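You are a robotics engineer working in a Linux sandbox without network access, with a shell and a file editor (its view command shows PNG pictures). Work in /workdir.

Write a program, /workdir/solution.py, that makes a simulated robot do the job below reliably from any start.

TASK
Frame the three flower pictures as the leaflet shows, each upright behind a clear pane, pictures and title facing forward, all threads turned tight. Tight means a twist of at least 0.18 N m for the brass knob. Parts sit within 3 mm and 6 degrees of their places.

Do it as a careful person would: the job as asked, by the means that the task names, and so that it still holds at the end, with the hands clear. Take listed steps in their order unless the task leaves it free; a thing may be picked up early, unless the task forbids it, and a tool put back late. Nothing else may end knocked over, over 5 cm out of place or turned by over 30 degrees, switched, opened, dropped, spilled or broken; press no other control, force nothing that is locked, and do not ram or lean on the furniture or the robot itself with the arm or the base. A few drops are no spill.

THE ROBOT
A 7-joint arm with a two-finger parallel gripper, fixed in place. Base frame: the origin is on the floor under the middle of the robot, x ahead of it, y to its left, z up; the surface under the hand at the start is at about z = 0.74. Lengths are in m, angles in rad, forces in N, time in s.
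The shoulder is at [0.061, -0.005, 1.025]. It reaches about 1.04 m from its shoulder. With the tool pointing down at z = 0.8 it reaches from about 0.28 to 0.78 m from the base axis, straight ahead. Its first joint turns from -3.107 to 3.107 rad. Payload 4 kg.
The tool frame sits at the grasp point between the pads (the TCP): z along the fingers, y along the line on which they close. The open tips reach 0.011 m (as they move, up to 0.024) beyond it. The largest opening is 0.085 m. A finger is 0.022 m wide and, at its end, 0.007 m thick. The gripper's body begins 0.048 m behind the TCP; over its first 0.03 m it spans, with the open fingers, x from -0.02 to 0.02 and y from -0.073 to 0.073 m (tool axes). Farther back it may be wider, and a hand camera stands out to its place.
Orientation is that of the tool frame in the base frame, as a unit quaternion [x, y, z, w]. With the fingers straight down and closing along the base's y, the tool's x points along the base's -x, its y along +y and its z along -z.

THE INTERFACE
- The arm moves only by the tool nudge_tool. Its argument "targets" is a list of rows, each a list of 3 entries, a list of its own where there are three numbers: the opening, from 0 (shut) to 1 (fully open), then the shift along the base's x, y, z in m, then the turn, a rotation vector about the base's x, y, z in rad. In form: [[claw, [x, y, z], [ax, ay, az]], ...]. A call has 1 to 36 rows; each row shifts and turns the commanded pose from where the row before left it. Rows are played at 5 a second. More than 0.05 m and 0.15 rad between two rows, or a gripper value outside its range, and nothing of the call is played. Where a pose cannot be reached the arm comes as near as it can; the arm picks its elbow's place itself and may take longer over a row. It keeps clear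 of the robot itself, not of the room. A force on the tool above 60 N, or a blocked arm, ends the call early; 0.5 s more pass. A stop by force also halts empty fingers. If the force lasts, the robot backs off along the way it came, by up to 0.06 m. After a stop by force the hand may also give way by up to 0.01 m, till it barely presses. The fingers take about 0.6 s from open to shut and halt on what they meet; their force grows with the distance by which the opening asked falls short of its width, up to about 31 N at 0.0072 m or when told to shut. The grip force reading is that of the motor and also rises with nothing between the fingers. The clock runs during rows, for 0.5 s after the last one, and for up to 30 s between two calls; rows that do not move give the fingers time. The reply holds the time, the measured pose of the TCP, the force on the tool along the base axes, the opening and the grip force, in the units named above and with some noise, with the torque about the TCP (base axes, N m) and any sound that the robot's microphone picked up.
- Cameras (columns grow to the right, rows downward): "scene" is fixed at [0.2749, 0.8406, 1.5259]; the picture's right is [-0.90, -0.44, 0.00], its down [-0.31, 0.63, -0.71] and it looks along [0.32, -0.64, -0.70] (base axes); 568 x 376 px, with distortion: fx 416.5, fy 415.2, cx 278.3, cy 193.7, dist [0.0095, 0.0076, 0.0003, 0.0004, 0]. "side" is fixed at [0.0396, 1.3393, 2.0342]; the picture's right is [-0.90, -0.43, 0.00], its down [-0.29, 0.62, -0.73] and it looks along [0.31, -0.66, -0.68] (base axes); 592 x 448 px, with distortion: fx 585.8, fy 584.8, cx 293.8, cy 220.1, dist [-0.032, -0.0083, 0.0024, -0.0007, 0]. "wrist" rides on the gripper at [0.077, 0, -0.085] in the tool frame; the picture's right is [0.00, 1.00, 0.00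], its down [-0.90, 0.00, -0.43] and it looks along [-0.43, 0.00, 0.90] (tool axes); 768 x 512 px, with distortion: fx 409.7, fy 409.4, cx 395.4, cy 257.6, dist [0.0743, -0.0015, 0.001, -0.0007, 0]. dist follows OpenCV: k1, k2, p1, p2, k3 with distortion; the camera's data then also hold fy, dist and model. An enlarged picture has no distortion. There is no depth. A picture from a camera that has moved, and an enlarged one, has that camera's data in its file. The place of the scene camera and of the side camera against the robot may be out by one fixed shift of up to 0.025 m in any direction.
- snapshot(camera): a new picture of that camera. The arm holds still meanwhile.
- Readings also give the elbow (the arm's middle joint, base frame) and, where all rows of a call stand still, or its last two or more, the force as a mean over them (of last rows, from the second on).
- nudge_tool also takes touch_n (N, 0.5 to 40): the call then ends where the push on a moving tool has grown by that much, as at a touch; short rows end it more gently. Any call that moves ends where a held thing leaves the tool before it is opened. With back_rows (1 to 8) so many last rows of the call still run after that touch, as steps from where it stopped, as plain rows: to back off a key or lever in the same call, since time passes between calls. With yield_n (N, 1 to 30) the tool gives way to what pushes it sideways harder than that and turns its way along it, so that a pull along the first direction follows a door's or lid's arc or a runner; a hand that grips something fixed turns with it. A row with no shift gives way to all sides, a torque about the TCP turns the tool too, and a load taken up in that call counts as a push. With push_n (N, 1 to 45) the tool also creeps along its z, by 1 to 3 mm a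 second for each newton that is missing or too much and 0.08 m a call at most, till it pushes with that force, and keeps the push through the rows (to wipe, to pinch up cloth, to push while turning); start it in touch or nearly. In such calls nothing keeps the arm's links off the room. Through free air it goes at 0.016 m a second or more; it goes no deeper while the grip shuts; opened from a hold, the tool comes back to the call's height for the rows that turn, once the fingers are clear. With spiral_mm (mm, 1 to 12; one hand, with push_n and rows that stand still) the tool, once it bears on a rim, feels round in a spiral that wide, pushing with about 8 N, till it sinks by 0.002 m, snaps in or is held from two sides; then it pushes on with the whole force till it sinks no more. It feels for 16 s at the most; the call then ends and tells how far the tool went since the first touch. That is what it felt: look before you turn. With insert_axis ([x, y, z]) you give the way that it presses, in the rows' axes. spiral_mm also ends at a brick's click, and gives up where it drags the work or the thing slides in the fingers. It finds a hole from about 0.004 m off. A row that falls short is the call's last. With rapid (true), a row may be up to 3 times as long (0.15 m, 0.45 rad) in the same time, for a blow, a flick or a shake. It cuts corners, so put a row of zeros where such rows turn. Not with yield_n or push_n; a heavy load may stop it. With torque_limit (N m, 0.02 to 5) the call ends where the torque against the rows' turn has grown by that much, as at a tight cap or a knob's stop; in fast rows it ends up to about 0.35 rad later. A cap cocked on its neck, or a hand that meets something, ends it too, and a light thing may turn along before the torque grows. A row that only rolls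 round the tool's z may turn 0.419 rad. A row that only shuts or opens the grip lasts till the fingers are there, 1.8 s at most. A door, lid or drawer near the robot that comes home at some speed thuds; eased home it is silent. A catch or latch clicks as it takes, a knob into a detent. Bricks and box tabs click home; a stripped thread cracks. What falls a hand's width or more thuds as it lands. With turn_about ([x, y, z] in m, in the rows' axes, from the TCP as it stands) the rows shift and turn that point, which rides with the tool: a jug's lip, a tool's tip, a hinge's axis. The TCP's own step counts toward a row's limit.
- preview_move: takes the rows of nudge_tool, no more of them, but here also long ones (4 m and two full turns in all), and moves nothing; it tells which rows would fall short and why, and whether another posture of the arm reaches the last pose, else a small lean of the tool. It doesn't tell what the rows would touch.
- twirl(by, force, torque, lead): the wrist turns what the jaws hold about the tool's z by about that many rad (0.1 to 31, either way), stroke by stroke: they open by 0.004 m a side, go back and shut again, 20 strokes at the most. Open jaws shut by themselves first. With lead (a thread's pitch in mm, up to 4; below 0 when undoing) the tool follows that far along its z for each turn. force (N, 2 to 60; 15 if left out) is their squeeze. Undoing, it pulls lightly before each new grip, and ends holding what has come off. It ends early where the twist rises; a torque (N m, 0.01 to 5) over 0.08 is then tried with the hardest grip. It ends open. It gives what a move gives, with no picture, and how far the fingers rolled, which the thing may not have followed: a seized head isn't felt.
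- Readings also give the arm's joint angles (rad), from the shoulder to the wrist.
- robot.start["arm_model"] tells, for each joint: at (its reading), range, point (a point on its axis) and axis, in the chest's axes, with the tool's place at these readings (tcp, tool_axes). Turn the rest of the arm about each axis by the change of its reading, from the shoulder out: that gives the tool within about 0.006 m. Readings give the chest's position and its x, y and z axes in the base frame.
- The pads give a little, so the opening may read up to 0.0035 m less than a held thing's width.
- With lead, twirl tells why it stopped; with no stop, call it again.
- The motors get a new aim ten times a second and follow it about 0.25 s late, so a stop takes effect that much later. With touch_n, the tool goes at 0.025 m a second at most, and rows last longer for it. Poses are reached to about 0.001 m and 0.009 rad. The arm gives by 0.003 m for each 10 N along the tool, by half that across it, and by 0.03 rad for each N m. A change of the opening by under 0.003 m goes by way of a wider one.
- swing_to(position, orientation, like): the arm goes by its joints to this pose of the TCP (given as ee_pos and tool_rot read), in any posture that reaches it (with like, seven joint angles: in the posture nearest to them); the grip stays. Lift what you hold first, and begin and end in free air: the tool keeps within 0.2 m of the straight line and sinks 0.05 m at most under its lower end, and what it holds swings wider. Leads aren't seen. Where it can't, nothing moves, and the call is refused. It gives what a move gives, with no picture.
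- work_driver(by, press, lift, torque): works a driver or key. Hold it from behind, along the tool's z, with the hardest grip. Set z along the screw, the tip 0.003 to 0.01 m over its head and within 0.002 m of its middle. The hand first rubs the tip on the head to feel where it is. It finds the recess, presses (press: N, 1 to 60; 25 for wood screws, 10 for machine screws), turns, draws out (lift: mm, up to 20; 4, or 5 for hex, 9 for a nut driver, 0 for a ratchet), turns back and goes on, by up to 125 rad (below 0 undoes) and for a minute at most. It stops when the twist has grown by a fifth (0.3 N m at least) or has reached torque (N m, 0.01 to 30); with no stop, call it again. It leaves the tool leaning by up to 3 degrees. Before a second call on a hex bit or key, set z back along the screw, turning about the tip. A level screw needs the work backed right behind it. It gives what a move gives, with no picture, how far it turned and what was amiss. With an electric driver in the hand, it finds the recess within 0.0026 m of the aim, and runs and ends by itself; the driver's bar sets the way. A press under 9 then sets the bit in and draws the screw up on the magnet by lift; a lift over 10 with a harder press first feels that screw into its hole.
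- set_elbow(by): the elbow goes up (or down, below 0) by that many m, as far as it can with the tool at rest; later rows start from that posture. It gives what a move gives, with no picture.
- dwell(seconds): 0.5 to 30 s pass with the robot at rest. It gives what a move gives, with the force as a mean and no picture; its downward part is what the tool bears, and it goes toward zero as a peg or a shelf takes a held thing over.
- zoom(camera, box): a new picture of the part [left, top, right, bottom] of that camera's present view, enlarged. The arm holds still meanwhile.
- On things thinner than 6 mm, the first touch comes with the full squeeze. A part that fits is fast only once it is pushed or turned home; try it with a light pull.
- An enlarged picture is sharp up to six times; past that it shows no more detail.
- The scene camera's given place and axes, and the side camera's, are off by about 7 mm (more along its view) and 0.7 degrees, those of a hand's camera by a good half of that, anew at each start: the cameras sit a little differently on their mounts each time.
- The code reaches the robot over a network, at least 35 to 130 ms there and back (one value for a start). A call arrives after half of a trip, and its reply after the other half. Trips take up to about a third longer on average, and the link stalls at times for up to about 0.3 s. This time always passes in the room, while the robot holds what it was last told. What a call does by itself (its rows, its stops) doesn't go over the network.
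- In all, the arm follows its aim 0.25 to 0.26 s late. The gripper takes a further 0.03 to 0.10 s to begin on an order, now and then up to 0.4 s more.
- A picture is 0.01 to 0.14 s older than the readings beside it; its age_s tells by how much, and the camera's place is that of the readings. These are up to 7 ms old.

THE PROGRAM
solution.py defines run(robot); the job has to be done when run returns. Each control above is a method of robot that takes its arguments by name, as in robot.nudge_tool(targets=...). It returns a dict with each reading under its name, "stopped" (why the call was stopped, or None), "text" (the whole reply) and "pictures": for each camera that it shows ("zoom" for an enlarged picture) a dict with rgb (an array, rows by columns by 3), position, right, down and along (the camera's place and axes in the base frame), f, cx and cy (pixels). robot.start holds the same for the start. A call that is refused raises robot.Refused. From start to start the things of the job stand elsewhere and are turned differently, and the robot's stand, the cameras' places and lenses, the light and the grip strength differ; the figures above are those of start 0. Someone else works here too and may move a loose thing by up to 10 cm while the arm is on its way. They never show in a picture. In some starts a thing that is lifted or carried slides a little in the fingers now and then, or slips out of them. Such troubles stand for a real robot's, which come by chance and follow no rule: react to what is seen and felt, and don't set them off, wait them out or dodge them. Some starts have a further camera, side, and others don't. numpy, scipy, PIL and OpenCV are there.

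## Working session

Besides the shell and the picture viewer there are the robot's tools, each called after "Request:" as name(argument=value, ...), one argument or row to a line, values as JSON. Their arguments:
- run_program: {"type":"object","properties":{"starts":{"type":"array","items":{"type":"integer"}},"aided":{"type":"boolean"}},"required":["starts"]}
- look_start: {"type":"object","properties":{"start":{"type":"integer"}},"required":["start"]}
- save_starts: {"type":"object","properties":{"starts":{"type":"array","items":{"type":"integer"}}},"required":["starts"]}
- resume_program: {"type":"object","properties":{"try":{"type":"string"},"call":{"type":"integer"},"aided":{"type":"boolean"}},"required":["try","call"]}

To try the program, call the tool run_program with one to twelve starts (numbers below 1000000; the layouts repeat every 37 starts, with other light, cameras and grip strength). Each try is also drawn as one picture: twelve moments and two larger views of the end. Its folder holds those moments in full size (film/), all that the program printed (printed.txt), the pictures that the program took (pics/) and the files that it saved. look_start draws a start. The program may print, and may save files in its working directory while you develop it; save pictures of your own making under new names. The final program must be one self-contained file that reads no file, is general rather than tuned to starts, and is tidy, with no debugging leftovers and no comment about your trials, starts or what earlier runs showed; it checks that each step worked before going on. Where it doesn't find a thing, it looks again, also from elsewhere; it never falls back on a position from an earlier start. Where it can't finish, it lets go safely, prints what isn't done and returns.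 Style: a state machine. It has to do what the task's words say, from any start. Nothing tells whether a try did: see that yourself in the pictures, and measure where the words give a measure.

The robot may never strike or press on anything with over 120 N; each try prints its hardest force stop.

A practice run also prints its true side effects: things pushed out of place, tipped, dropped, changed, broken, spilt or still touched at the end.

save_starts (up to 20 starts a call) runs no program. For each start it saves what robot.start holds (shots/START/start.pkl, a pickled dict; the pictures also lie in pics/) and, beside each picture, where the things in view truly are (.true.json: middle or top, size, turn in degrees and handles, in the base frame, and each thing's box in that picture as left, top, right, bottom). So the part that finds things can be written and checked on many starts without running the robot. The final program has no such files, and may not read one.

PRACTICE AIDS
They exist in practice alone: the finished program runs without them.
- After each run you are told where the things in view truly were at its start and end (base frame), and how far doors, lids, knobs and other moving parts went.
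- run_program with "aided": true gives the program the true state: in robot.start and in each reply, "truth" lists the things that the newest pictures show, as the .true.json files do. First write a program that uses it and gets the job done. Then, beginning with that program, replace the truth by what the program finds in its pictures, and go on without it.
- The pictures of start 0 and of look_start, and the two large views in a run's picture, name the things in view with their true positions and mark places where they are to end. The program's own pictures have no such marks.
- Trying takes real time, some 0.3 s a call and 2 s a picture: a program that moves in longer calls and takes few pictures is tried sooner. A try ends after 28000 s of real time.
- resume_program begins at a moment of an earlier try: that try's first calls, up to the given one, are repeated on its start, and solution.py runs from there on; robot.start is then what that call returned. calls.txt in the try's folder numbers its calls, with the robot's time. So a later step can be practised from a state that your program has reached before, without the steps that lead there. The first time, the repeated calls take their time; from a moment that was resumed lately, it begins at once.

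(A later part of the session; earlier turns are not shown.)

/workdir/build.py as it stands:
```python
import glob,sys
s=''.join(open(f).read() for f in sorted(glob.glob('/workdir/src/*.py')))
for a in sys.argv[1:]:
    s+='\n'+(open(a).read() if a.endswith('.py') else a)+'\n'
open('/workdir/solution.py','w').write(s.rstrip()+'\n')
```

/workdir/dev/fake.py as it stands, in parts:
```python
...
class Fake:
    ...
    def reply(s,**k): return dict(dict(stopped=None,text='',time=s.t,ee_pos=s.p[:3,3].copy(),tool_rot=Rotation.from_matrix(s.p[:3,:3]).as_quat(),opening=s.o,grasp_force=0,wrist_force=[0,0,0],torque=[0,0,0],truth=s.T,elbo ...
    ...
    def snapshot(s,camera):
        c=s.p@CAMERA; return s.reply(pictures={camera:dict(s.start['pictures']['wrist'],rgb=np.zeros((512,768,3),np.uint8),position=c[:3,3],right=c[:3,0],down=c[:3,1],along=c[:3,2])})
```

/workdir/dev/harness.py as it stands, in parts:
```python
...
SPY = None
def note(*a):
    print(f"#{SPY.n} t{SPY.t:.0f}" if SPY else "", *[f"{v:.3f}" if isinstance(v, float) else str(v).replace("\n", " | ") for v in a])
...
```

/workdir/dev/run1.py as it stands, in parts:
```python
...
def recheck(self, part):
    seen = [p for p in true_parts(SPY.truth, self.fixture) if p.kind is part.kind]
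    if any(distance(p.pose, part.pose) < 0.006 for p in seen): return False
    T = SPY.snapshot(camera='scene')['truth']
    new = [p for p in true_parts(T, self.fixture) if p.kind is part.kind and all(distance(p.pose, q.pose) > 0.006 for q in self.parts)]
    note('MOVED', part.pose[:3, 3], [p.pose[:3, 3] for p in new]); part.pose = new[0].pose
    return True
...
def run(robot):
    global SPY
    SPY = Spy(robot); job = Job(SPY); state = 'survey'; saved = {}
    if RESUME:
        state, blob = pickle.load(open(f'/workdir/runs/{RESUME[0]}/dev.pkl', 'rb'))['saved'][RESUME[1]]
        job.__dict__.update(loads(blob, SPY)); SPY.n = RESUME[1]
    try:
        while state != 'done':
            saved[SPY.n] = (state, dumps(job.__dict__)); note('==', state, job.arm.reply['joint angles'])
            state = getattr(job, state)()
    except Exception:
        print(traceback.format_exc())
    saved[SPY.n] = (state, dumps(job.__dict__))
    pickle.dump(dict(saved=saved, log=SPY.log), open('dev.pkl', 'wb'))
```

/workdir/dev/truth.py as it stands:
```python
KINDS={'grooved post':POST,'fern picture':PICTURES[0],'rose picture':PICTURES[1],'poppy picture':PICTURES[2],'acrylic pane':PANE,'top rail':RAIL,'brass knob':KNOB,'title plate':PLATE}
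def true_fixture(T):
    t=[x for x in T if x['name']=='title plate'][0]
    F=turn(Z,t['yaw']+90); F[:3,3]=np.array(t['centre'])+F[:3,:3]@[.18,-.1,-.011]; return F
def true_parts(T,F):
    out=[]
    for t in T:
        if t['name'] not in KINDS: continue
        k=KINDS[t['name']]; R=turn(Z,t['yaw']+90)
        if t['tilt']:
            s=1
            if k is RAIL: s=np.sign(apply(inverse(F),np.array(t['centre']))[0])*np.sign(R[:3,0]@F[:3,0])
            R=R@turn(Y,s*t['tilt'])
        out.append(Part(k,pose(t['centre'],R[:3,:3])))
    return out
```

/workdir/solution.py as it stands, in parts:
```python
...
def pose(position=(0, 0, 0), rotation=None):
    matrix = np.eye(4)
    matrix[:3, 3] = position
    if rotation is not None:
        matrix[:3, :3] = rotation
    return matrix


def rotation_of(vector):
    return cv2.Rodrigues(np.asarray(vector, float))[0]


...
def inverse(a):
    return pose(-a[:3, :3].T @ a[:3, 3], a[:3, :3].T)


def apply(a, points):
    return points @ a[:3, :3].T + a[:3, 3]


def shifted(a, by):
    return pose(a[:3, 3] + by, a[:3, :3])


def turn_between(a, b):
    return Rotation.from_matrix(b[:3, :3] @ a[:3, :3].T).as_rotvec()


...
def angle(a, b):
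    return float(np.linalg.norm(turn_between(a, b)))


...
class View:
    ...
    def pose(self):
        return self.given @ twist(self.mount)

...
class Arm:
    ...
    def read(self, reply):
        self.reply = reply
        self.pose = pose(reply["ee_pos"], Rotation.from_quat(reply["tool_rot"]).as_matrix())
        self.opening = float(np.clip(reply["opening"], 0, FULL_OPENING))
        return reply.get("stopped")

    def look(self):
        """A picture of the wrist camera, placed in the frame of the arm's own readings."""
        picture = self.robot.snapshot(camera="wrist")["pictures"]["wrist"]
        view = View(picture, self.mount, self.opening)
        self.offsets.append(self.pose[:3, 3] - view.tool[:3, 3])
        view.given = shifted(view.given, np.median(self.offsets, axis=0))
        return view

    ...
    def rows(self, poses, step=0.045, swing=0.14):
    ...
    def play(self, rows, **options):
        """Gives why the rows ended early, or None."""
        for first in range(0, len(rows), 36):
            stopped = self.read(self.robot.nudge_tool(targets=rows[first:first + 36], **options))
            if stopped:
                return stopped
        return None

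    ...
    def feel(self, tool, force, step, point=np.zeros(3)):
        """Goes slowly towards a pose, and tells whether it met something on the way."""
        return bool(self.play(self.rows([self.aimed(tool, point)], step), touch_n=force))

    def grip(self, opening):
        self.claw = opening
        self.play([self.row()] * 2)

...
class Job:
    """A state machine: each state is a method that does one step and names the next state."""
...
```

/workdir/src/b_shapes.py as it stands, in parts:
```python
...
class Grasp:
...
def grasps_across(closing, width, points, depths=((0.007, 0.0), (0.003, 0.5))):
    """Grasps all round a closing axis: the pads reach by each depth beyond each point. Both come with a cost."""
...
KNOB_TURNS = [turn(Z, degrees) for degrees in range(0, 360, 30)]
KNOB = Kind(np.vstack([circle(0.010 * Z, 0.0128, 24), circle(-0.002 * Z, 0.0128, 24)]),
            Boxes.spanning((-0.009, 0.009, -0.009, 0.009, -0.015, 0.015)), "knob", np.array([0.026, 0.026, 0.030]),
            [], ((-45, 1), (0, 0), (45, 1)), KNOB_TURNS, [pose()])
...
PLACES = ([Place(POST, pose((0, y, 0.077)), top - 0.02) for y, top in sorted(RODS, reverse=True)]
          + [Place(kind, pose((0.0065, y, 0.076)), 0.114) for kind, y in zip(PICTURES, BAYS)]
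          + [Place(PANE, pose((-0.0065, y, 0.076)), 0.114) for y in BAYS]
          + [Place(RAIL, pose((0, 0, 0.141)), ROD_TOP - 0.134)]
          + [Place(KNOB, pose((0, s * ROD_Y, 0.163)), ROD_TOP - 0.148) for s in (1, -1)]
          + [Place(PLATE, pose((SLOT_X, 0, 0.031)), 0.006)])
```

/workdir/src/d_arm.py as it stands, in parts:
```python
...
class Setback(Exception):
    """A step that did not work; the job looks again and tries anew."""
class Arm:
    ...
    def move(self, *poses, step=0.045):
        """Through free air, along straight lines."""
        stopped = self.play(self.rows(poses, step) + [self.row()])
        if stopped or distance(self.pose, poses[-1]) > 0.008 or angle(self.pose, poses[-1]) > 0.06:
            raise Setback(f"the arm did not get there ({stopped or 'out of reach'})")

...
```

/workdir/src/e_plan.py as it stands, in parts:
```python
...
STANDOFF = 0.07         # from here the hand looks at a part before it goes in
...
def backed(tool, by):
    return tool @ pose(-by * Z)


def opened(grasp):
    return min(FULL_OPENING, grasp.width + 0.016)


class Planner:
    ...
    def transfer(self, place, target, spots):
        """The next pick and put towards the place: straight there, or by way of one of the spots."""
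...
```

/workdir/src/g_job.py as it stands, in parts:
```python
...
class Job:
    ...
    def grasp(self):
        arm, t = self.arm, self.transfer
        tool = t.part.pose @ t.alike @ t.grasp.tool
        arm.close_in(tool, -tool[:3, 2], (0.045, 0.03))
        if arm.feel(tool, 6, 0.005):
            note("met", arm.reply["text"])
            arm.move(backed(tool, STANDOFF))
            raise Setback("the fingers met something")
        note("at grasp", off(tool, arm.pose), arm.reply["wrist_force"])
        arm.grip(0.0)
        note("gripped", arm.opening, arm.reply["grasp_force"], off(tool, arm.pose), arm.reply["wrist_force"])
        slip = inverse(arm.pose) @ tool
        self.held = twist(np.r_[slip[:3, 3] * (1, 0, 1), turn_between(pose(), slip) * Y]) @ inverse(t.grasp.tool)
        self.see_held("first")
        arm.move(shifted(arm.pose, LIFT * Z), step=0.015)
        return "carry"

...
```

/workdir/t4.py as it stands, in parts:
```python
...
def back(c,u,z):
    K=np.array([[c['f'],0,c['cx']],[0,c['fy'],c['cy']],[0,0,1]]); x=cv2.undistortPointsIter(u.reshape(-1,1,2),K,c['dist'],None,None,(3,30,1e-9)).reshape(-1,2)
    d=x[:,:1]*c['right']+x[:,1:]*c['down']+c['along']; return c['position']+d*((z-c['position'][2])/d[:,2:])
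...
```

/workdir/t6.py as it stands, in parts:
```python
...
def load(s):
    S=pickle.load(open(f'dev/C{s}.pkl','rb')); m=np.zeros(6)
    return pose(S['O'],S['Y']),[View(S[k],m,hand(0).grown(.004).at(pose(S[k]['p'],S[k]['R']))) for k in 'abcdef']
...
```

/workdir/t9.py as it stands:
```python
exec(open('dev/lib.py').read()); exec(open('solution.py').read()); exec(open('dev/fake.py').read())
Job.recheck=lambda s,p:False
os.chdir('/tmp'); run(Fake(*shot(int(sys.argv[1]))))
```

View /workdir/pics/m.png

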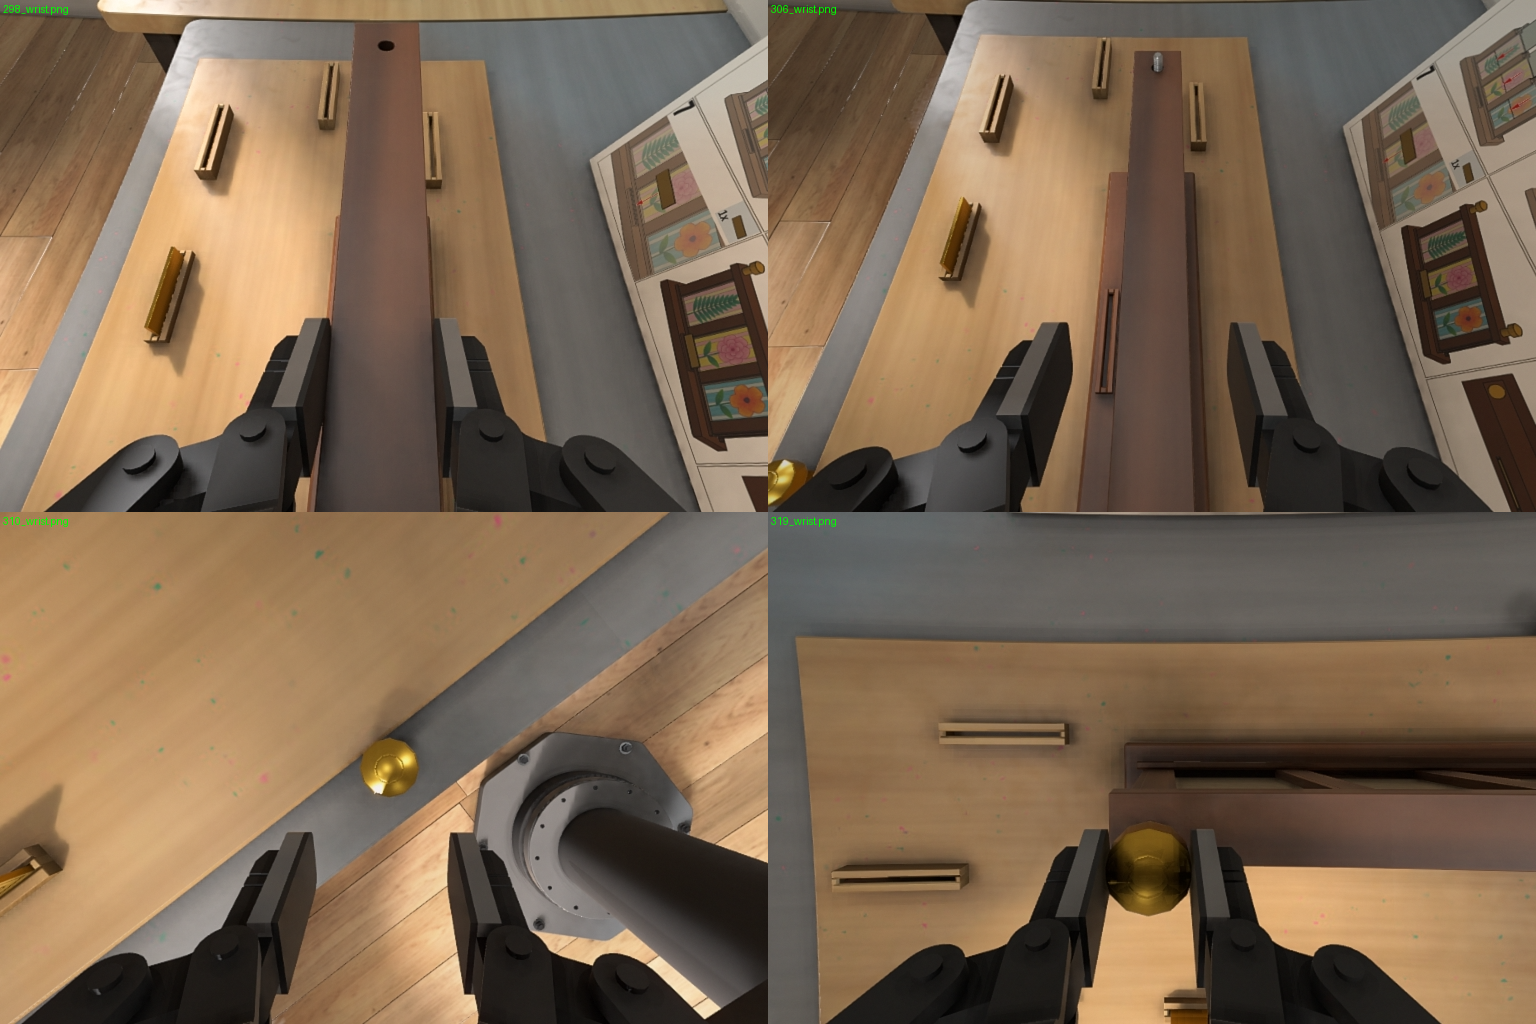

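```bash
cd /workdir && cat > dev/k1.py <<'EOF'
def experiment(self):
    arm,t=self.arm,self.transfer
    K=t.target.copy()
    def show(tag):
        k=arm.pose@self.held
        note(tag,'knob',(k[:3,3]-K[:3,3])*1e3,'F',arm.reply['wrist_force'],'T',arm.reply['torque'],'o %.4f'%arm.opening,arm.reply['grasp_force'],arm.reply['stopped'],np.array(arm.reply['joint angles']),[l for l in arm.reply['text'].split('\n') if 'sound' in l or 'hear' in l or 'mic' in l])
    def truth():
        v=arm.look(); note('truth',[(x['centre'],x.get('yaw'),x.get('tilt')) for x in SPY.truth if x['name']=='brass knob' and x['centre'][2]>.85])
    tool=K@inverse(self.held); end=apply(self.held,-0.015*Z)
    arm.feel(shifted(tool,0.002*Z),3,0.0015,end); show('touch'); note(arm.reply['text'])
    truth()
    home=arm.shoulder-K[:3,3]; back=-arm.pose[:3,2]
    phi=np.arctan2(np.cross(home,back)[2],home[:2]@back[:2]); note('phi',np.degrees(phi))
    def sweep(by,drop=0.0,**o):
        c=pose(K[:3,3]); n=int(np.ceil(abs(by)/0.14))
        h=(arm.pose@self.held)[2,3]-K[2,3]
        k=arm.pose@self.held; yaw=turn_between(K,k)[2] if angle(K,k)<3 else np.arctan2(*( (inverse(K)@k)[[1,0],0]))
        ps=[pose(K[:3,3]+(h-drop*i/n)*Z,rotation_of((yaw+by*i/n)*Z)@K[:3,:3])@inverse(self.held) for i in range(1,n+1)]
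        arm.play(arm.rows(ps,swing=.15),**o)
    sweep(np.radians(55)-phi); show('back'); truth()
    for stroke in range(4):
        for i in range(3):
            sweep(-np.radians(40),0.0003); show(f's{stroke}.{i}')
        truth()
        arm.grip(0.036); show('open'); truth()
        sweep(np.radians(120)); show('ret')
        arm.grip(0.0 if stroke<2 else 0.023); show('shut')
    truth()
    return 'done'
Job.experiment=experiment
FIRST='experiment'
EOF
sed -i 's/SPY.n = RESUME\[1\]/SPY.n = RESUME[1]; state = globals().get("FIRST", state)/' dev/run1.py
python build.py dev/truth.py dev/harness.py dev/run1.py dev/k1.py "RESUME=('008_start0',282)" && python -c "import ast;ast.parse(open('solution.py').read())"
```

```text
(no output)
```

Request:
resume_program(
  try="008_start0",
  call=282,
  aided=true,
)

```text
start 0: the program ran to its end; ended at 460 s after 37 calls; force stops 0; side effects: none; picture: runs/009_start0/film.png
truly, at the start (base frame, m): grooved post middle [0.512, 0.07, 0.766], turned -90.0 degrees; grooved post middle [0.512, 0.015, 0.766], turned -90.0 degrees; grooved post middle [0.512, -0.04, 0.766], turned -90.0 degrees; grooved post middle [0.512, -0.095, 0.766], turned -90.0 degrees; fern picture middle [0.595, 0.615, 0.808], turned -90.0 degrees; acrylic pane middle [0.625, -0.015, 0.808], turned -90.0 degrees; rose picture middle [0.485, 0.545, 0.808], turned -90.0 degrees; acrylic pane middle [0.68, -0.015, 0.808], turned -90.0 degrees; poppy picture middle [0.705, 0.535, 0.808], turned -90.0 degrees; acrylic pane middle [0.735, -0.015, 0.808], turned -90.0 degrees; top rail middle [0.56, 0.275, 0.759], turned -90.0 degrees; title plate middle [0.485, 0.375, 0.763], turned -90.0 degrees; brass knob middle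 [0.423, 0.187, 0.755], turned -68.0 degrees; brass knob middle [0.784, 0.13, 0.755], turned -32.0 degrees
truly, at the end (base frame, m): grooved post middle [0.665, 0.419, 0.829], turned -90.0 degrees; grooved post middle [0.665, 0.227, 0.829], turned -90.0 degrees; grooved post middle [0.512, -0.04, 0.766], turned -90.0 degrees; grooved post middle [0.665, 0.323, 0.829], turned -90.0 degrees; fern picture middle [0.595, 0.615, 0.808], turned -90.0 degrees; acrylic pane middle [0.625, -0.015, 0.808], turned -90.0 degrees; rose picture middle [0.485, 0.545, 0.808], turned -90.0 degrees; acrylic pane middle [0.68, -0.015, 0.808], turned -90.0 degrees; poppy picture middle [0.705, 0.535, 0.808], turned -90.0 degrees; acrylic pane middle [0.735, -0.015, 0.808], turned -90.0 degrees; top rail middle [0.56, 0.275, 0.759], turned -90.0 degrees; title plate middle [0.485, 0.375, 0.763], turned -90.0 degrees; brass knob middle [0.423, 0.187, 0.755], turned -68.0 degrees; brass knob middle [0.784, 0.13, 0.755], turned -32.0 degrees; frame foot middle [0.657, 0.275, 0.831], turned -90.0 degrees; framing board middle [0.605, 0.275, 0.753], turned -90.0 degrees
29 truth []
#299 t430 open knob [ 0.612 -0.375 25.278] F [0.3, -0.3, 0.1] T [0.0, -0.01, -0.02] o 0.0359 0.100 None [ 0.759  1.229  0.529  0.038 -0.182  1.765 -1.197] []
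#300 t430 truth []
#301 t434 ret knob [ 0.897  0.54  25.861] F [0.2, 0.1, -1.1] T [0.01, -0.01, -0.02] o 0.0359 0.200 None [ 0.443  1.051 -0.145  0.461 -0.171  1.457  1.049] []
#302 t436 shut knob [ 0.827  0.64  25.76 ] F [0.5, 0.4, -0.3] T [0.03, 0.01, -0.01] o 0.0000 25.200 None [ 0.443  1.051 -0.145  0.461 -0.171  1.457  1.049] []
#303 t437 s2.0 knob [-0.017 -0.113 25.407] F [0.1, 0.1, 0.7] T [0.03, -0.05, 0.01] o 0.0000 25.100 None [ 0.581  0.848  0.054  0.878 -0.157  1.079  0.349] []
#304 t439 s2.1 knob [-0.497  0.133 25.989] F [0.4, 0.3, 0.1] T [-0.03, -0.02, 0.0] o 0.0000 25.100 None [ 0.813  0.892  0.372  0.815 -0.143  1.152 -0.428] []
#305 t441 s2.2 knob [ 0.194  0.925 24.563] F [1.1, -0.5, 0.1] T [0.05, -0.02, 0.01] o 0.0000 24.500 None [ 0.763  1.225  0.527  0.054 -0.183  1.756 -1.203] []
#306 t441 truth []
#307 t442 open knob [-0.058  0.942 24.651] F [-0.1, 0.1, 0.1] T [0.04, 0.02, -0.01] o 0.0361 0.100 None [ 0.759  1.229  0.527  0.04  -0.185  1.763 -1.201] []
#308 t442 truth []
#309 t447 ret knob [ 1.227 -1.22  24.692] F [0.0, -0.2, 0.1] T [-0.02, 0.04, -0.01] o 0.0361 0.100 None [ 0.438  1.045 -0.14   0.476 -0.183  1.447  1.059] []
#310 t448 shut knob [ 1.463 -2.06  24.583] F [0.3, 0.3, 1.0] T [0.02, -0.02, -0.01] o 0.0227 0.000 None [ 0.436  1.045 -0.138  0.476 -0.185  1.447  1.061] []
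#311 t450 s3.0 knob [-0.414  0.356 23.889] F [-0.7, 1.1, -0.4] T [0.03, 0.0, -0.01] o 0.0227 0.000 None [ 0.581  0.853  0.059  0.869 -0.171  1.089  0.358] []
#312 t451 s3.1 knob [-0.89   0.238 24.088] F [-0.2, 0.7, 0.1] T [0.01, -0.01, 0.01] o 0.0227 0.000 None [ 0.808  0.892  0.349  0.819 -0.119  1.147 -0.438] []
#313 t453 s3.2 knob [ 0.676 -0.524 22.705] F [-0.6, 0.7, 0.0] T [0.01, -0.02, 0.02] o 0.0227 0.000 None [ 0.792  1.178  0.515  0.185 -0.15   1.674 -1.19 ] []
#314 t453 truth []
#315 t454 open knob [ 0.62  -0.558 22.698] F [-0.3, -1.1, 0.3] T [0.01, -0.01, 0.0] o 0.0358 0.100 None [ 0.792  1.178  0.513  0.183 -0.152  1.674 -1.19 ] []
#316 t454 truth []
#317 t458 ret knob [ 0.493  0.474 22.868] F [0.1, -0.7, -0.3] T [-0.01, -0.02, 0.0] o 0.0358 0.100 None [ 0.442  1.049 -0.136  0.475 -0.182  1.447  1.056] []
#318 t460 shut knob [ 0.195  0.78  22.769] F [-0.7, 1.3, -0.1] T [0.02, -0.02, -0.02] o 0.0227 0.000 None [ 0.443  1.049 -0.136  0.476 -0.183  1.447  1.054] []
#319 t460 truth []
```

```bash
cd /workdir; head -20 runs/009_start0/printed.txt | cut -c1-260; ls runs/009_start0; diff <(cut -c1-60 runs/008_start0/calls.txt) <(cut -c1-60 runs/009_start0/calls.txt) | head -20; head -5 runs/009_start0/calls.txt
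```

```text
#282 t0 == experiment [0.845, 0.929, 0.424, 0.785, -0.145, 1.178, -0.595]
#283 t406 touch knob [-0.41  -1.263 28.295] F [-0.6, -0.7, 0.8] T [0.02, -0.03, 0.01] o 0.0000 21.300 None [ 0.791  0.909  0.278  0.754 -0.012  1.21  -0.654] []
#283 t406 time: 405.9 | ee_pos: [0.6592, 0.4175, 0.9668] | tool_rot: [0.985, -0.003, 0.175, -0.003] | wrist_force: [-0.6, -0.7, 0.8] | torque: [0.02, -0.03, 0.01] | opening: 0.0 | grasp_force: 21.3 | joint angles: [0.791, 0.909, 0.278, 0.754, -0.012, 1.21, -0.
#284 t406 truth []
#284 t406 phi -33.887
#285 t409 back knob [ 0.263 -0.494 30.376] F [-0.9, -0.3, 0.2] T [0.0, 0.0, -0.03] o 0.0000 21.000 None [ 0.412  1.049 -0.284  0.468 -0.045  1.45   1.019] []
#286 t409 truth []
#287 t411 s0.0 knob [-0.133  0.894 28.375] F [0.3, 0.6, -0.2] T [0.02, 0.02, -0.02] o 0.0000 20.800 None [ 0.531  0.86  -0.082  0.846 -0.038  1.103  0.288] []
#288 t412 s0.1 knob [-1.304 -0.219 27.013] F [-0.3, -0.4, -0.8] T [0.02, -0.01, -0.01] o 0.0000 21.400 None [ 0.757  0.876  0.208  0.822  0.005  1.14  -0.501] []
#289 t415 s0.2 knob [ 0.229 -0.427 27.176] F [-0.1, -0.5, -0.3] T [-0.01, 0.02, -0.01] o 0.0000 20.300 None [ 0.757  1.229  0.438  0.038 -0.094  1.766 -1.197] []
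#290 t415 truth []
#291 t417 open knob [ 0.229 -0.527 27.076] F [0.2, 0.4, 0.1] T [-0.01, -0.01, 0.01] o 0.0359 0.000 None [ 0.757  1.227  0.438  0.038 -0.094  1.765 -1.197] []
#292 t417 truth []
#293 t421 ret knob [ 0.801 -0.328 25.269] F [0.3, 0.2, 0.4] T [0.02, -0.04, 0.0] o 0.0359 0.100 None [ 0.428  1.045 -0.209  0.482 -0.113  1.438  1.038] []
#294 t423 shut knob [ 0.701 -0.328 26.769] F [-0.5, -0.3, 0.0] T [-0.01, 0.01, 0.0] o 0.0000 25.000 None [ 0.428  1.045 -0.209  0.476 -0.113  1.443  1.038] []
#295 t425 s1.0 knob [ 0.25   1.331 26.894] F [-0.4, -0.3, 0.1] T [-0.03, 0.0, -0.02] o 0.0000 24.800 None [ 0.557  0.857 -0.01   0.857 -0.103  1.094  0.321] []
#296 t427 s1.1 knob [-0.71  -0.677 26.593] F [-0.4, 0.1, 0.3] T [-0.03, -0.02, -0.03] o 0.0000 24.500 None [ 0.787  0.881  0.305  0.824 -0.089  1.141 -0.452] []
#297 t429 s1.2 knob [ 0.666 -0.663 25.268] F [0.0, 0.5, 0.5] T [0.0, 0.06, -0.01] o 0.0000 25.200 None [ 0.759  1.23   0.529  0.037 -0.183  1.766 -1.196] []
#298 t429 truth []
#299 t430 open knob [ 0.612 -0.375 25.278] F [0.3, -0.3, 0.1] T [0.0, -0.01, -0.02] o 0.0359 0.100 None [ 0.759  1.229  0.529  0.038 -0.182  1.765 -1.197] []
calls.txt
dev.pkl
film
film.png
pics
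printed.txt
solution.py
4,275c4,275
< 4 6.0 s preview_move
< 5 9.6 s nudge_tool
< 6 9.7 s snapshot
< 7 9.8 s preview_move
< 8 14.2 s nudge_tool
< 9 14.3 s snapshot
< 10 14.4 s preview_move
< 11 16.6 s nudge_tool
< 12 16.7 s snapshot
< 13 16.8 s preview_move
< 14 19.4 s nudge_tool
< 15 19.5 s snapshot
< 16 22.8 s preview_move
< 17 25.6 s nudge_tool
< 18 25.7 s snapshot
< 19 27.0 s nudge_tool
< 20 27.9 s nudge_tool
< 21 29.7 s nudge_tool
< 22 31.1 s nudge_tool
1 0.1 s preview_move
2 5.7 s nudge_tool
3 5.8 s snapshot
4 5.9 s preview_move
5 9.5 s nudge_tool
```

View /workdir/runs/009_start0/film.png

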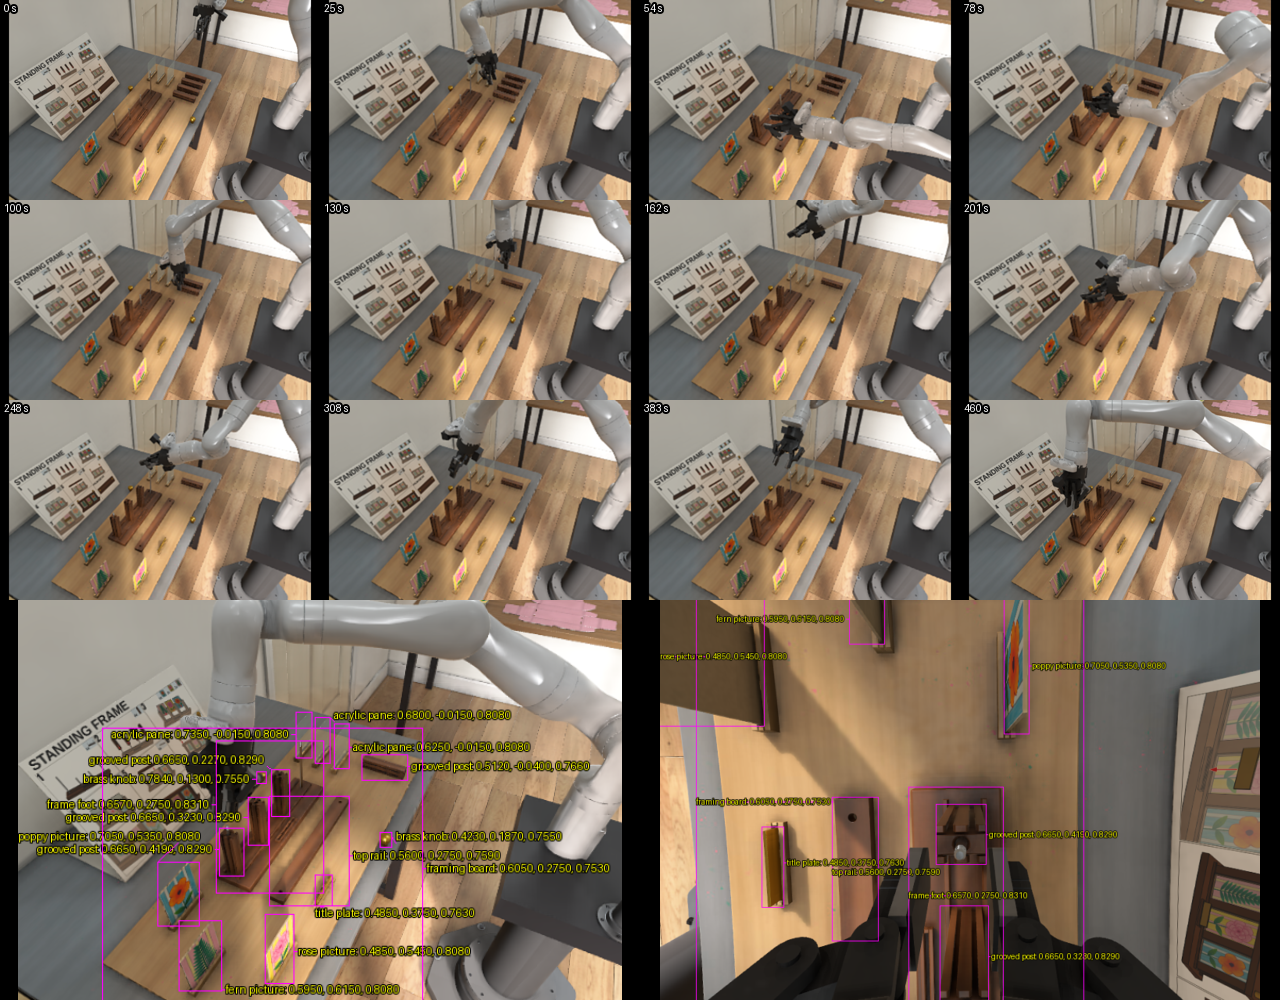

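```bash
cd /workdir
python - <<'EOF'
import pickle
st=pickle.load(open('shots/0/start.pkl','rb'))
print({k:v for k,v in st.items() if k not in('pictures','text')}); print(st['text'])
EOF
cat > dev/k1.py <<'EOF'
ALL=list(PLACES); PLACES[:]=[ALL[i] for i in ONLY]
KNOB.grasps = [Grasp(spin @ pose(0.014*Z, g.tool[:3,:3]), g.width, g.tilt, g.cost) for spin in KNOB_TURNS[:6] for g in grasps_across(Y, 0.025, [(0.006 * Z, 0)], ((0.007,0.0),))]
_choose=Job.choose
def choose(self):
    place = next((p for p in PLACES if p not in [q.place for q in self.parts]), None)
    if place is ALL[11]: KNOB.tilts=((24,0),(26,0))
    if place is ALL[12]: KNOB.tilts=((-1,0),(1,0))
    return _choose(self)
Job.choose=choose
_put=Job.put
def put(self):
    s=_put(self); return 'experiment' if s=='done' else s
Job.put=put
def experiment(self):
    arm,t=self.arm,self.transfer
    K=t.target.copy()
    def show(tag):
        k=arm.pose@self.held
        note(tag,'knob',((k[:3,3]-K[:3,3])*1e3).round(1),'yaw %.0f'%np.degrees(np.arctan2(k[1,0],k[0,0])),'F',arm.reply['wrist_force'],'T',arm.reply['torque'],'o %.4f'%arm.opening,arm.reply['grasp_force'],arm.reply['stopped'] or '',[l for l in arm.reply['text'].split('\n') if 'sound' in l or 'hear' in l or 'mic' in l] or '')
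    def truth():
        v=arm.look(); x=[x for x in SPY.truth if x['name']=='brass knob' and np.linalg.norm(x['centre']-K[:3,3])<.05]
        note('   truth',[(x['centre'],x.get('yaw'),x.get('tilt')) for x in x]); return x[0]['centre'][2]-K[2,3] if x else None
    tool=K@inverse(self.held); end=apply(self.held,-0.015*Z)
    arm.feel(shifted(tool,0.002*Z),3,0.0015,end); show('touch'); note(arm.reply['text'])
    h=truth()
    if t.grasp.tilt==0:
        for i in range(4):
            arm.read(SPY.twirl(by=3.0 if i==0 else 28,force=10,torque=0.26,lead=1.0)); show('twirl'); note(arm.reply['text']); h=truth()
            if h<0.0012 and i and arm.reply['stopped']: break
    else:
        home=arm.shoulder-K[:3,3]; back=-arm.pose[:3,2]
        phi=np.arctan2(np.cross(home,back)[2],home[:2]@back[:2]); note('phi',np.degrees(phi))
        H=[(arm.pose@self.held)[2,3]-K[2,3]]
        def sweep(by,drop=0.0,swing=0.14,**o):
            n=int(np.ceil(abs(by)/swing))
            k=inverse(K)@arm.pose@self.held; yaw=np.arctan2(k[1,0],k[0,0])
            ps=[pose(K[:3,3]+(H[0]-drop*i/n)*Z,rotation_of((yaw+by*i/n)*Z)@K[:3,:3])@inverse(self.held) for i in range(1,n+1)]
            H[0]-=drop
            return arm.play(arm.rows(ps,swing=.15),**o)
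        def azimuth():
            back=-arm.pose[:3,2]; return np.arctan2(np.cross(home,back)[2],home[:2]@back[:2])
        sweep(np.radians(60)-phi); show('back'); truth()
        for stroke in range(32):
            if stroke<2:
                for i in range(3):
                    s=sweep(-np.radians(40),0.0004); show(f's{stroke}.{i}')
            else:
                s=sweep(-np.radians(60)-azimuth(),0.0,torque_limit=0.15); show(f's{stroke}')
            if s:
                truth(); arm.grip(0.0)
                for i in range(4):
                    sweep(-0.04,swing=.02); show('more')
                    if arm.reply['torque'][2]>0.26: break
                if arm.reply['torque'][2]>0.2: break
            arm.grip(0.036)
            if stroke<3 or stroke%4==0:
                show('open'); h=truth()
                if h is None: return 'done'
                if stroke>1: H[0]=h
            sweep(np.radians(60)-azimuth())
            arm.grip(0.0 if stroke<2 else 0.0235)
            if stroke<6: show('shut')
    arm.grip(0.04); truth()
    t.part.pose, t.part.place, self.held = t.target, t.place, None; self.tight.append(t.place)
    arm.move(backed(arm.pose, STANDOFF), step=0.025)
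    return 'choose'
Job.experiment=experiment
EOF
python build.py dev/truth.py dev/harness.py dev/run1.py "ONLY=[0,3,10,11,12,13]" dev/k1.py "RESUME=None" && timeout 300 python t9.py 0 2>&1 | tail -8 | cut -c1-200
```

```text
{'stopped': None, 'time': 0.0, 'ee_pos': [0.5248, -0.1407, 0.9963], 'tool_rot': [0.0, 1.0, 0.0, 0.0], 'wrist_force': [-0.9, 0.2, 0.8], 'torque': [0.0, -0.03, 0.01], 'opening': 0.0852, 'grasp_force': 0.0, 'joint angles': [0.173, 0.527, 0.766, 1.443, -0.368, 1.319, -2.524], 'elbow': [0.2732, 0.0298, 1.3888], 'chest position': [0.0001, -0.0, 1.0248], 'chest axes': [[1.0, 0.0, 0.0], [0.0, 1.0, 0.0], [0.0, 0.0, 1.0]], 'arm_model': {'at': [0.17226, 0.52657, 0.76603, 1.44269, -0.36792, 1.31929, -2.52462], 'range': [[-3.05433, 3.05433], [-2.19911, 2.19911], [-3.05433, 3.05433], [0.03491, 2.53073], [-3.05433, 3.05433], [-2.04204, 2.04204], [-3.05433, 3.05433]], 'point': [[0.06, 0.0, -0.1284], [0.0609, -0.0053, 0.0], [0.1662, 0.0066, 0.1819], [0.2733, 0.0299, 0.3616], [0.4409, -0.0817, 0.3075], [0.5247, -0.141, 0.2811], [0.5248, -0.1408, 0.1137]], 'axis': [[0.0, 0.0, 1.0], [-0.1715, 0.9852, 0.0], [-0.4951, -0.0862, -0.8646], [0.4669, 0.8128, -0.3484], [-0.79, 0.5604, 0.2488], [0.5786, 0.8156, 0.0], [-0.0001, 0.0, 1.0]], 'slides': [False, False, False, False, False, False, False], 'tcp': [0.5249, -0.1408, -0.0284], 'tool_axes': [[-1.0, 0.0, -0.0001], [0.0, 1.0, 0.0], [0.0001, 0.0, -1.0]]}}
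time: 0.0
ee_pos: [0.5248, -0.1407, 0.9963]
tool_rot: [0.0, 1.0, 0.0, 0.0]
wrist_force: [-0.9, 0.2, 0.8]
torque: [0.0, -0.03, 0.01]
opening: 0.0852
grasp_force: 0.0
joint angles: [0.173, 0.527, 0.766, 1.443, -0.368, 1.319, -2.524]
elbow: [0.2732, 0.0298, 1.3888]
chest position: [0.0001, -0.0, 1.0248]
chest axes: [[1.0, 0.0, 0.0], [0.0, 1.0, 0.0], [0.0, 0.0, 1.0]]
#111 t134 put 0.000 [0.0 0.0 0.0 | 0 0 0]
#111 t134 == choose [0, 0, 0, 0, 0, 0, 0]
Traceback (most recent call last):
  File "<string>", line 1039, in run
  File "<string>", line 1055, in choose
  File "<string>", line 863, in choose
Setback: no way to take the knob
```

```bash
cd /workdir && sed -i 's/pose(0.014\*Z/pose(0.0165*Z/' dev/k1.py && python build.py dev/truth.py dev/harness.py dev/run1.py "ONLY=[0,3,10,11,12,13]" dev/k1.py "RESUME=None" && timeout 300 python t9.py 0 2>&1 | grep -v "^#[0-9]* t[0-9]* \(s[0-9]\|   truth\|shut\|open\)" | tail -8 | cut -c1-200
```

```text
#122 t152 == put [0, 0, 0, 0, 0, 0, 0]
#123 t152 held hover 0.000 [-0.0 0.0 0.0 | 0 0 -0] end [0.0 -0.0 -0.0 | 0 -0 0] 0.000
#125 t154 over [ 0.  0. 14.] [ 0. -0. -0.] [0, 0, 0] [0, 0, 0]
#125 t154 == experiment [0, 0, 0, 0, 0, 0, 0]
#126 t157 touch knob [0. 0. 2.] yaw -0 F [0, 0, 0] T [0, 0, 0] o 0.0000 0  
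#126 t157 
#127 t157 phi -4.709
#128 t159 back knob [0. 0. 2.] yaw 65 F [0, 0, 0] T [0, 0, 0] o 0.0000 0  
```

Request:
run_program(
  starts=[0],
  aided=true,
)

```text
start 0: the program ran to its end; ended at 30 s after 22 calls; force stops 0; side effects: none; picture: runs/010_start0/film.png
truly, at the start (base frame, m): grooved post middle [0.512, 0.07, 0.766], turned -90.0 degrees; grooved post middle [0.512, 0.015, 0.766], turned -90.0 degrees; grooved post middle [0.512, -0.04, 0.766], turned -90.0 degrees; grooved post middle [0.512, -0.095, 0.766], turned -90.0 degrees; fern picture middle [0.595, 0.615, 0.808], turned -90.0 degrees; acrylic pane middle [0.625, -0.015, 0.808], turned -90.0 degrees; rose picture middle [0.485, 0.545, 0.808], turned -90.0 degrees; acrylic pane middle [0.68, -0.015, 0.808], turned -90.0 degrees; poppy picture middle [0.705, 0.535, 0.808], turned -90.0 degrees; acrylic pane middle [0.735, -0.015, 0.808], turned -90.0 degrees; top rail middle [0.56, 0.275, 0.759], turned -90.0 degrees; title plate middle [0.485, 0.375, 0.763], turned -90.0 degrees; brass knob middle [0.423, 0.187, 0.755], turned -68.0 degrees; brass knob middle [0.784, 0.13, 0.755], turned -32.0 degrees
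truly, at the end (base frame, m): grooved post middle [0.607, 0.086, 0.766], turned -87.0 degrees; grooved post middle [0.512, 0.015, 0.766], turned -90.0 degrees; grooved post middle [0.512, -0.04, 0.766], turned -90.0 degrees; grooved post middle [0.512, -0.095, 0.766], turned -90.0 degrees; fern picture middle [0.595, 0.615, 0.808], turned -90.0 degrees; acrylic pane middle [0.625, -0.015, 0.808], turned -90.0 degrees; rose picture middle [0.485, 0.545, 0.808], turned -90.0 degrees; acrylic pane middle [0.68, -0.015, 0.808], turned -90.0 degrees; poppy picture middle [0.705, 0.535, 0.808], turned -90.0 degrees; acrylic pane middle [0.735, -0.015, 0.808], turned -90.0 degrees; top rail middle [0.56, 0.275, 0.759], turned -90.0 degrees; title plate middle [0.485, 0.375, 0.763], turned -90.0 degrees; brass knob middle [0.423, 0.187, 0.755], turned -68.0 degrees; brass knob middle [0.784, 0.13, 0.755], turned -32.0 degrees; framing board middle [0.605, 0.275, 0.753], turned -90.0 degrees; frame foot middle [0.657, 0.275, 0.831], turned -90.0 degrees
#0 t0 == survey [0.173, 0.527, 0.766, 1.443, -0.368, 1.319, -2.524]
#15 t20 fixture 0.958 0.960 [0.2 -0.2 -0.5 | -0 0 0] mount [ 4.951 -3.045  2.193  2.225 -4.999 -3.037]
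#15 t20 == choose [0.602, 0.878, 0.241, 0.784, -0.037, 1.407, -1.056]
#15 t20 plan post [-0.153 -0.205  0.014] to [0.    0.144 0.077] tilt 70 cost 0.400 fall 0.000
#15 t20 == approach [0.602, 0.878, 0.241, 0.784, -0.037, 1.407, -1.056]
#18 t25 seen 0.955 [-0.2 0.3 -0.0 | 0 -0 -1]
#18 t25 == grasp [0.117, 0.956, 0.033, 1.025, -0.059, 1.508, -0.079]
#21 t29 met time: 29.0 | ee_pos: [0.5698, 0.0689, 0.8048] | tool_rot: [0.985, 0.0, -0.171, -0.002] | wrist_force: [-1.2, 0.5, -0.3] | torque: [-0.02, 0.01, 0.01] | opening: 0.0378 | grasp_force: 0.0 | joint angles: [0.12, 0.977, 0.028, 1.14, -0.063, 1.367, -0.079] | elbow: [0.4062, 0.0373, 1.2577] | joints allow a turn about the tool's z of: [3.491, -3.665] | chest position: [0.0001, -0.0, 1.0248] | chest axes: [[1.0, 0.0, 0.0], [0.0, 1.0, 0.0], [0.0, 0.0, 1.0]] | stopped in row 4: the force on the tool changed by as much as was asked; the commanded pose now lies on the row's line, as far along as the tool got
Traceback (most recent call last):
  File "solution.py", line 1039, in run
    state = getattr(job, state)()
  File "solution.py", line 890, in grasp
    raise Setback("the fingers met something")
<run_path>.Setback: the fingers met something
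```

```bash
cd /workdir
python - <<'EOF'
s=open('dev/run1.py').read()
s=s.replace("""            state = getattr(job, state)()
""","""            try: state = getattr(job, state)()
            except Setback as e:
                note('SETBACK', e); fails += 1
                if fails > 4 or state not in ('grasp', 'approach'): raise
                SPY.snapshot(camera='scene'); job.recheck(job.transfer.part); state = 'choose'
""").replace("saved = {}","saved = {}; fails = 0")
open('dev/run1.py','w').write(s)
s=open('src/g_job.py').read()
s=s.replace("""        slip = inverse(arm.pose) @ tool
""","""        if abs(arm.opening - t.grasp.width) > 0.004:
            arm.grip(opened(t.grasp))
            arm.move(backed(tool, STANDOFF))
            raise Setback("the grip missed")
        slip = inverse(arm.pose) @ tool
""")
open('src/g_job.py','w').write(s)
EOF
python build.py dev/truth.py dev/harness.py dev/run1.py "ONLY=[0,3,10,11,12,13]" dev/k1.py "RESUME=None"
```

```text
(no output)
```

Request:
run_program(
  starts=[0],
  aided=true,
)

```text
start 0: the program ran to its end; ended at 809 s after 338 calls; force stops 0; side effects: none; picture: runs/011_start0/film.png
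truly, at the start (base frame, m): grooved post middle [0.512, 0.07, 0.766], turned -90.0 degrees; grooved post middle [0.512, 0.015, 0.766], turned -90.0 degrees; grooved post middle [0.512, -0.04, 0.766], turned -90.0 degrees; grooved post middle [0.512, -0.095, 0.766], turned -90.0 degrees; fern picture middle [0.595, 0.615, 0.808], turned -90.0 degrees; acrylic pane middle [0.625, -0.015, 0.808], turned -90.0 degrees; rose picture middle [0.485, 0.545, 0.808], turned -90.0 degrees; acrylic pane middle [0.68, -0.015, 0.808], turned -90.0 degrees; poppy picture middle [0.705, 0.535, 0.808], turned -90.0 degrees; acrylic pane middle [0.735, -0.015, 0.808], turned -90.0 degrees; top rail middle [0.56, 0.275, 0.759], turned -90.0 degrees; title plate middle [0.485, 0.375, 0.763], turned -90.0 degrees; brass knob middle [0.423, 0.187, 0.755], turned -68.0 degrees; brass knob middle [0.784, 0.13, 0.755], turned -32.0 degrees
truly, at the end (base frame, m): grooved post middle [0.668, 0.422, 0.829], turned -91.0 degrees; grooved post middle [0.66, 0.134, 0.829], turned -92.0 degrees; grooved post middle [0.512, -0.041, 0.766], turned -90.0 degrees; grooved post middle [0.512, -0.096, 0.766], turned -90.0 degrees; fern picture middle [0.595, 0.614, 0.808], turned -90.0 degrees; acrylic pane middle [0.625, -0.016, 0.808], turned -90.0 degrees; rose picture middle [0.485, 0.544, 0.808], turned -90.0 degrees; acrylic pane middle [0.68, -0.016, 0.808], turned -90.0 degrees; poppy picture middle [0.705, 0.534, 0.808], turned -90.0 degrees; acrylic pane middle [0.735, -0.016, 0.808], turned -90.0 degrees; top rail middle [0.664, 0.278, 0.893], turned -92.0 degrees; title plate middle [0.626, 0.275, 0.786], turned -91.0 degrees; brass knob middle [0.668, 0.422, 0.916], turned 174.0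 degrees; brass knob middle [0.655, 0.167, 0.912], turned 48.0 degrees; frame foot middle [0.656, 0.279, 0.831], turned -91.0 degrees; framing board middle [0.605, 0.274, 0.753], turned -90.0 degrees
, 0)]
#314 t731 twirl knob [-10.5  10.1  16.1] yaw -104 F [-0.7, -1.0, -0.2] T [-0.01, -0.01, 0.01] o 0.0387 0.000  
#314 t731 time: 731.0 | ee_pos: [0.6534, 0.1405, 0.9468] | tool_rot: [-0.141, 0.99, 0.001, -0.006] | wrist_force: [-0.7, -1.0, -0.2] | mean force: [0.03, 0.4, 0.07] | torque: [-0.01, -0.01, 0.01] | opening: 0.0387 | grasp_force: 0.0 | joint angles: [0.478, 0.848, 0.611, 0.969, -0.449, 1.45, -2.84] | elbow: [0.3462, 0.1397, 1.3] | chest position: [0.0001, -0.0, 1.0248] | chest axes: [[1.0, 0.0, 0.0], [0.0, 1.0, 0.0], [0.0, 0.0, 1.0]] | fingers rolled: 15.708 | strokes: 6
#315 t731    truth [([0.657, 0.144, 0.915], -99.0, 0)]
#316 t786 twirl knob [-6.4 15.4 23.4] yaw 76 F [0.0, -0.3, 0.1] T [0.02, -0.01, 0.03] o 0.0002 22.300 the grip shut on nothing 
#316 t786 time: 786.2 | ee_pos: [0.6604, 0.1466, 0.9541] | tool_rot: [0.99, 0.139, -0.004, 0.001] | wrist_force: [0.0, -0.3, 0.1] | mean force: [-0.25, -0.58, 0.89] | torque: [0.02, -0.01, 0.03] | opening: 0.0002 | grasp_force: 22.3 | joint angles: [0.213, 0.829, -0.065, 0.89, 0.049, 1.433, 0.016] | elbow: [0.3674, 0.0601, 1.3096] | chest position: [0.0001, -0.0, 1.0248] | chest axes: [[1.0, 0.0, 0.0], [0.0, 1.0, 0.0], [0.0, 0.0, 1.0]] | fingers rolled: 9.425 | strokes: 4 | stopped: the grip shut on nothing
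#317 t786    truth [([0.659, 0.15, 0.915], 79.0, 0)]
#319 t788    truth [([0.651, 0.167, 0.912], 35.0, 72)]
#320 t789 == choose [0.223, 0.82, -0.061, 0.686, 0.045, 1.644, 0.017]
#320 t789 plan title plate [-0.18   0.1    0.011] to [-0.038  0.     0.031] tilt 20 cost 0.632 fall 0.004
#320 t789 == approach [0.223, 0.82, -0.061, 0.686, 0.045, 1.644, 0.017]
#323 t793 seen 0.775 [-0.1 -0.3 0.0 | 0 -0 -1]
#323 t793 == grasp [1.03, 0.644, 0.195, 1.728, 0.278, 0.576, -1.105]
#326 t797 at grasp [1.6 -2.6 -1.4 | -4 -5 -2] [0.5, -0.2, -0.1]
#327 t799 gripped 0.070 31.100 [1.8 -0.8 -1.7 | -13 -7 3] [0.4, -3.0, 1.3]
#328 t799 held first 0.926 [-0.0 0.0 0.5 | 0 -20 -1] end [-0.2 -0.0 -0.4 | 0 20 1] 0.070
#329 t800 == carry [0.991, 0.738, 0.192, 1.672, 0.269, 0.531, -1.082]
#331 t803 == put [0.569, 0.778, 0.058, 1.48, 0.232, 0.6, -0.709]
#332 t803 held hover 0.000 [-0.0 0.0 -0.0 | 0 -0 -0] end [0.0 0.0 -0.0 | 0 0 -0] 0.070
#334 t805 over [-0.8 -1.   9. ] [ 1.  2. -4.] [-0.9, -0.7, -0.5] [-0.01, -0.01, 0.01]
#335 t807 seat True [-0.6 -0.3  6.5] [ 0. -0. -2.] [0.7, -0.2, 0.8] [-0.07, -0.04, -0.01]
#338 t809 put 0.629 [-0.3 0.9 0.1 | 0 0 10]
#338 t809 == choose [0.599, 0.675, 0.063, 1.527, 0.225, 0.66, -0.717]
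```

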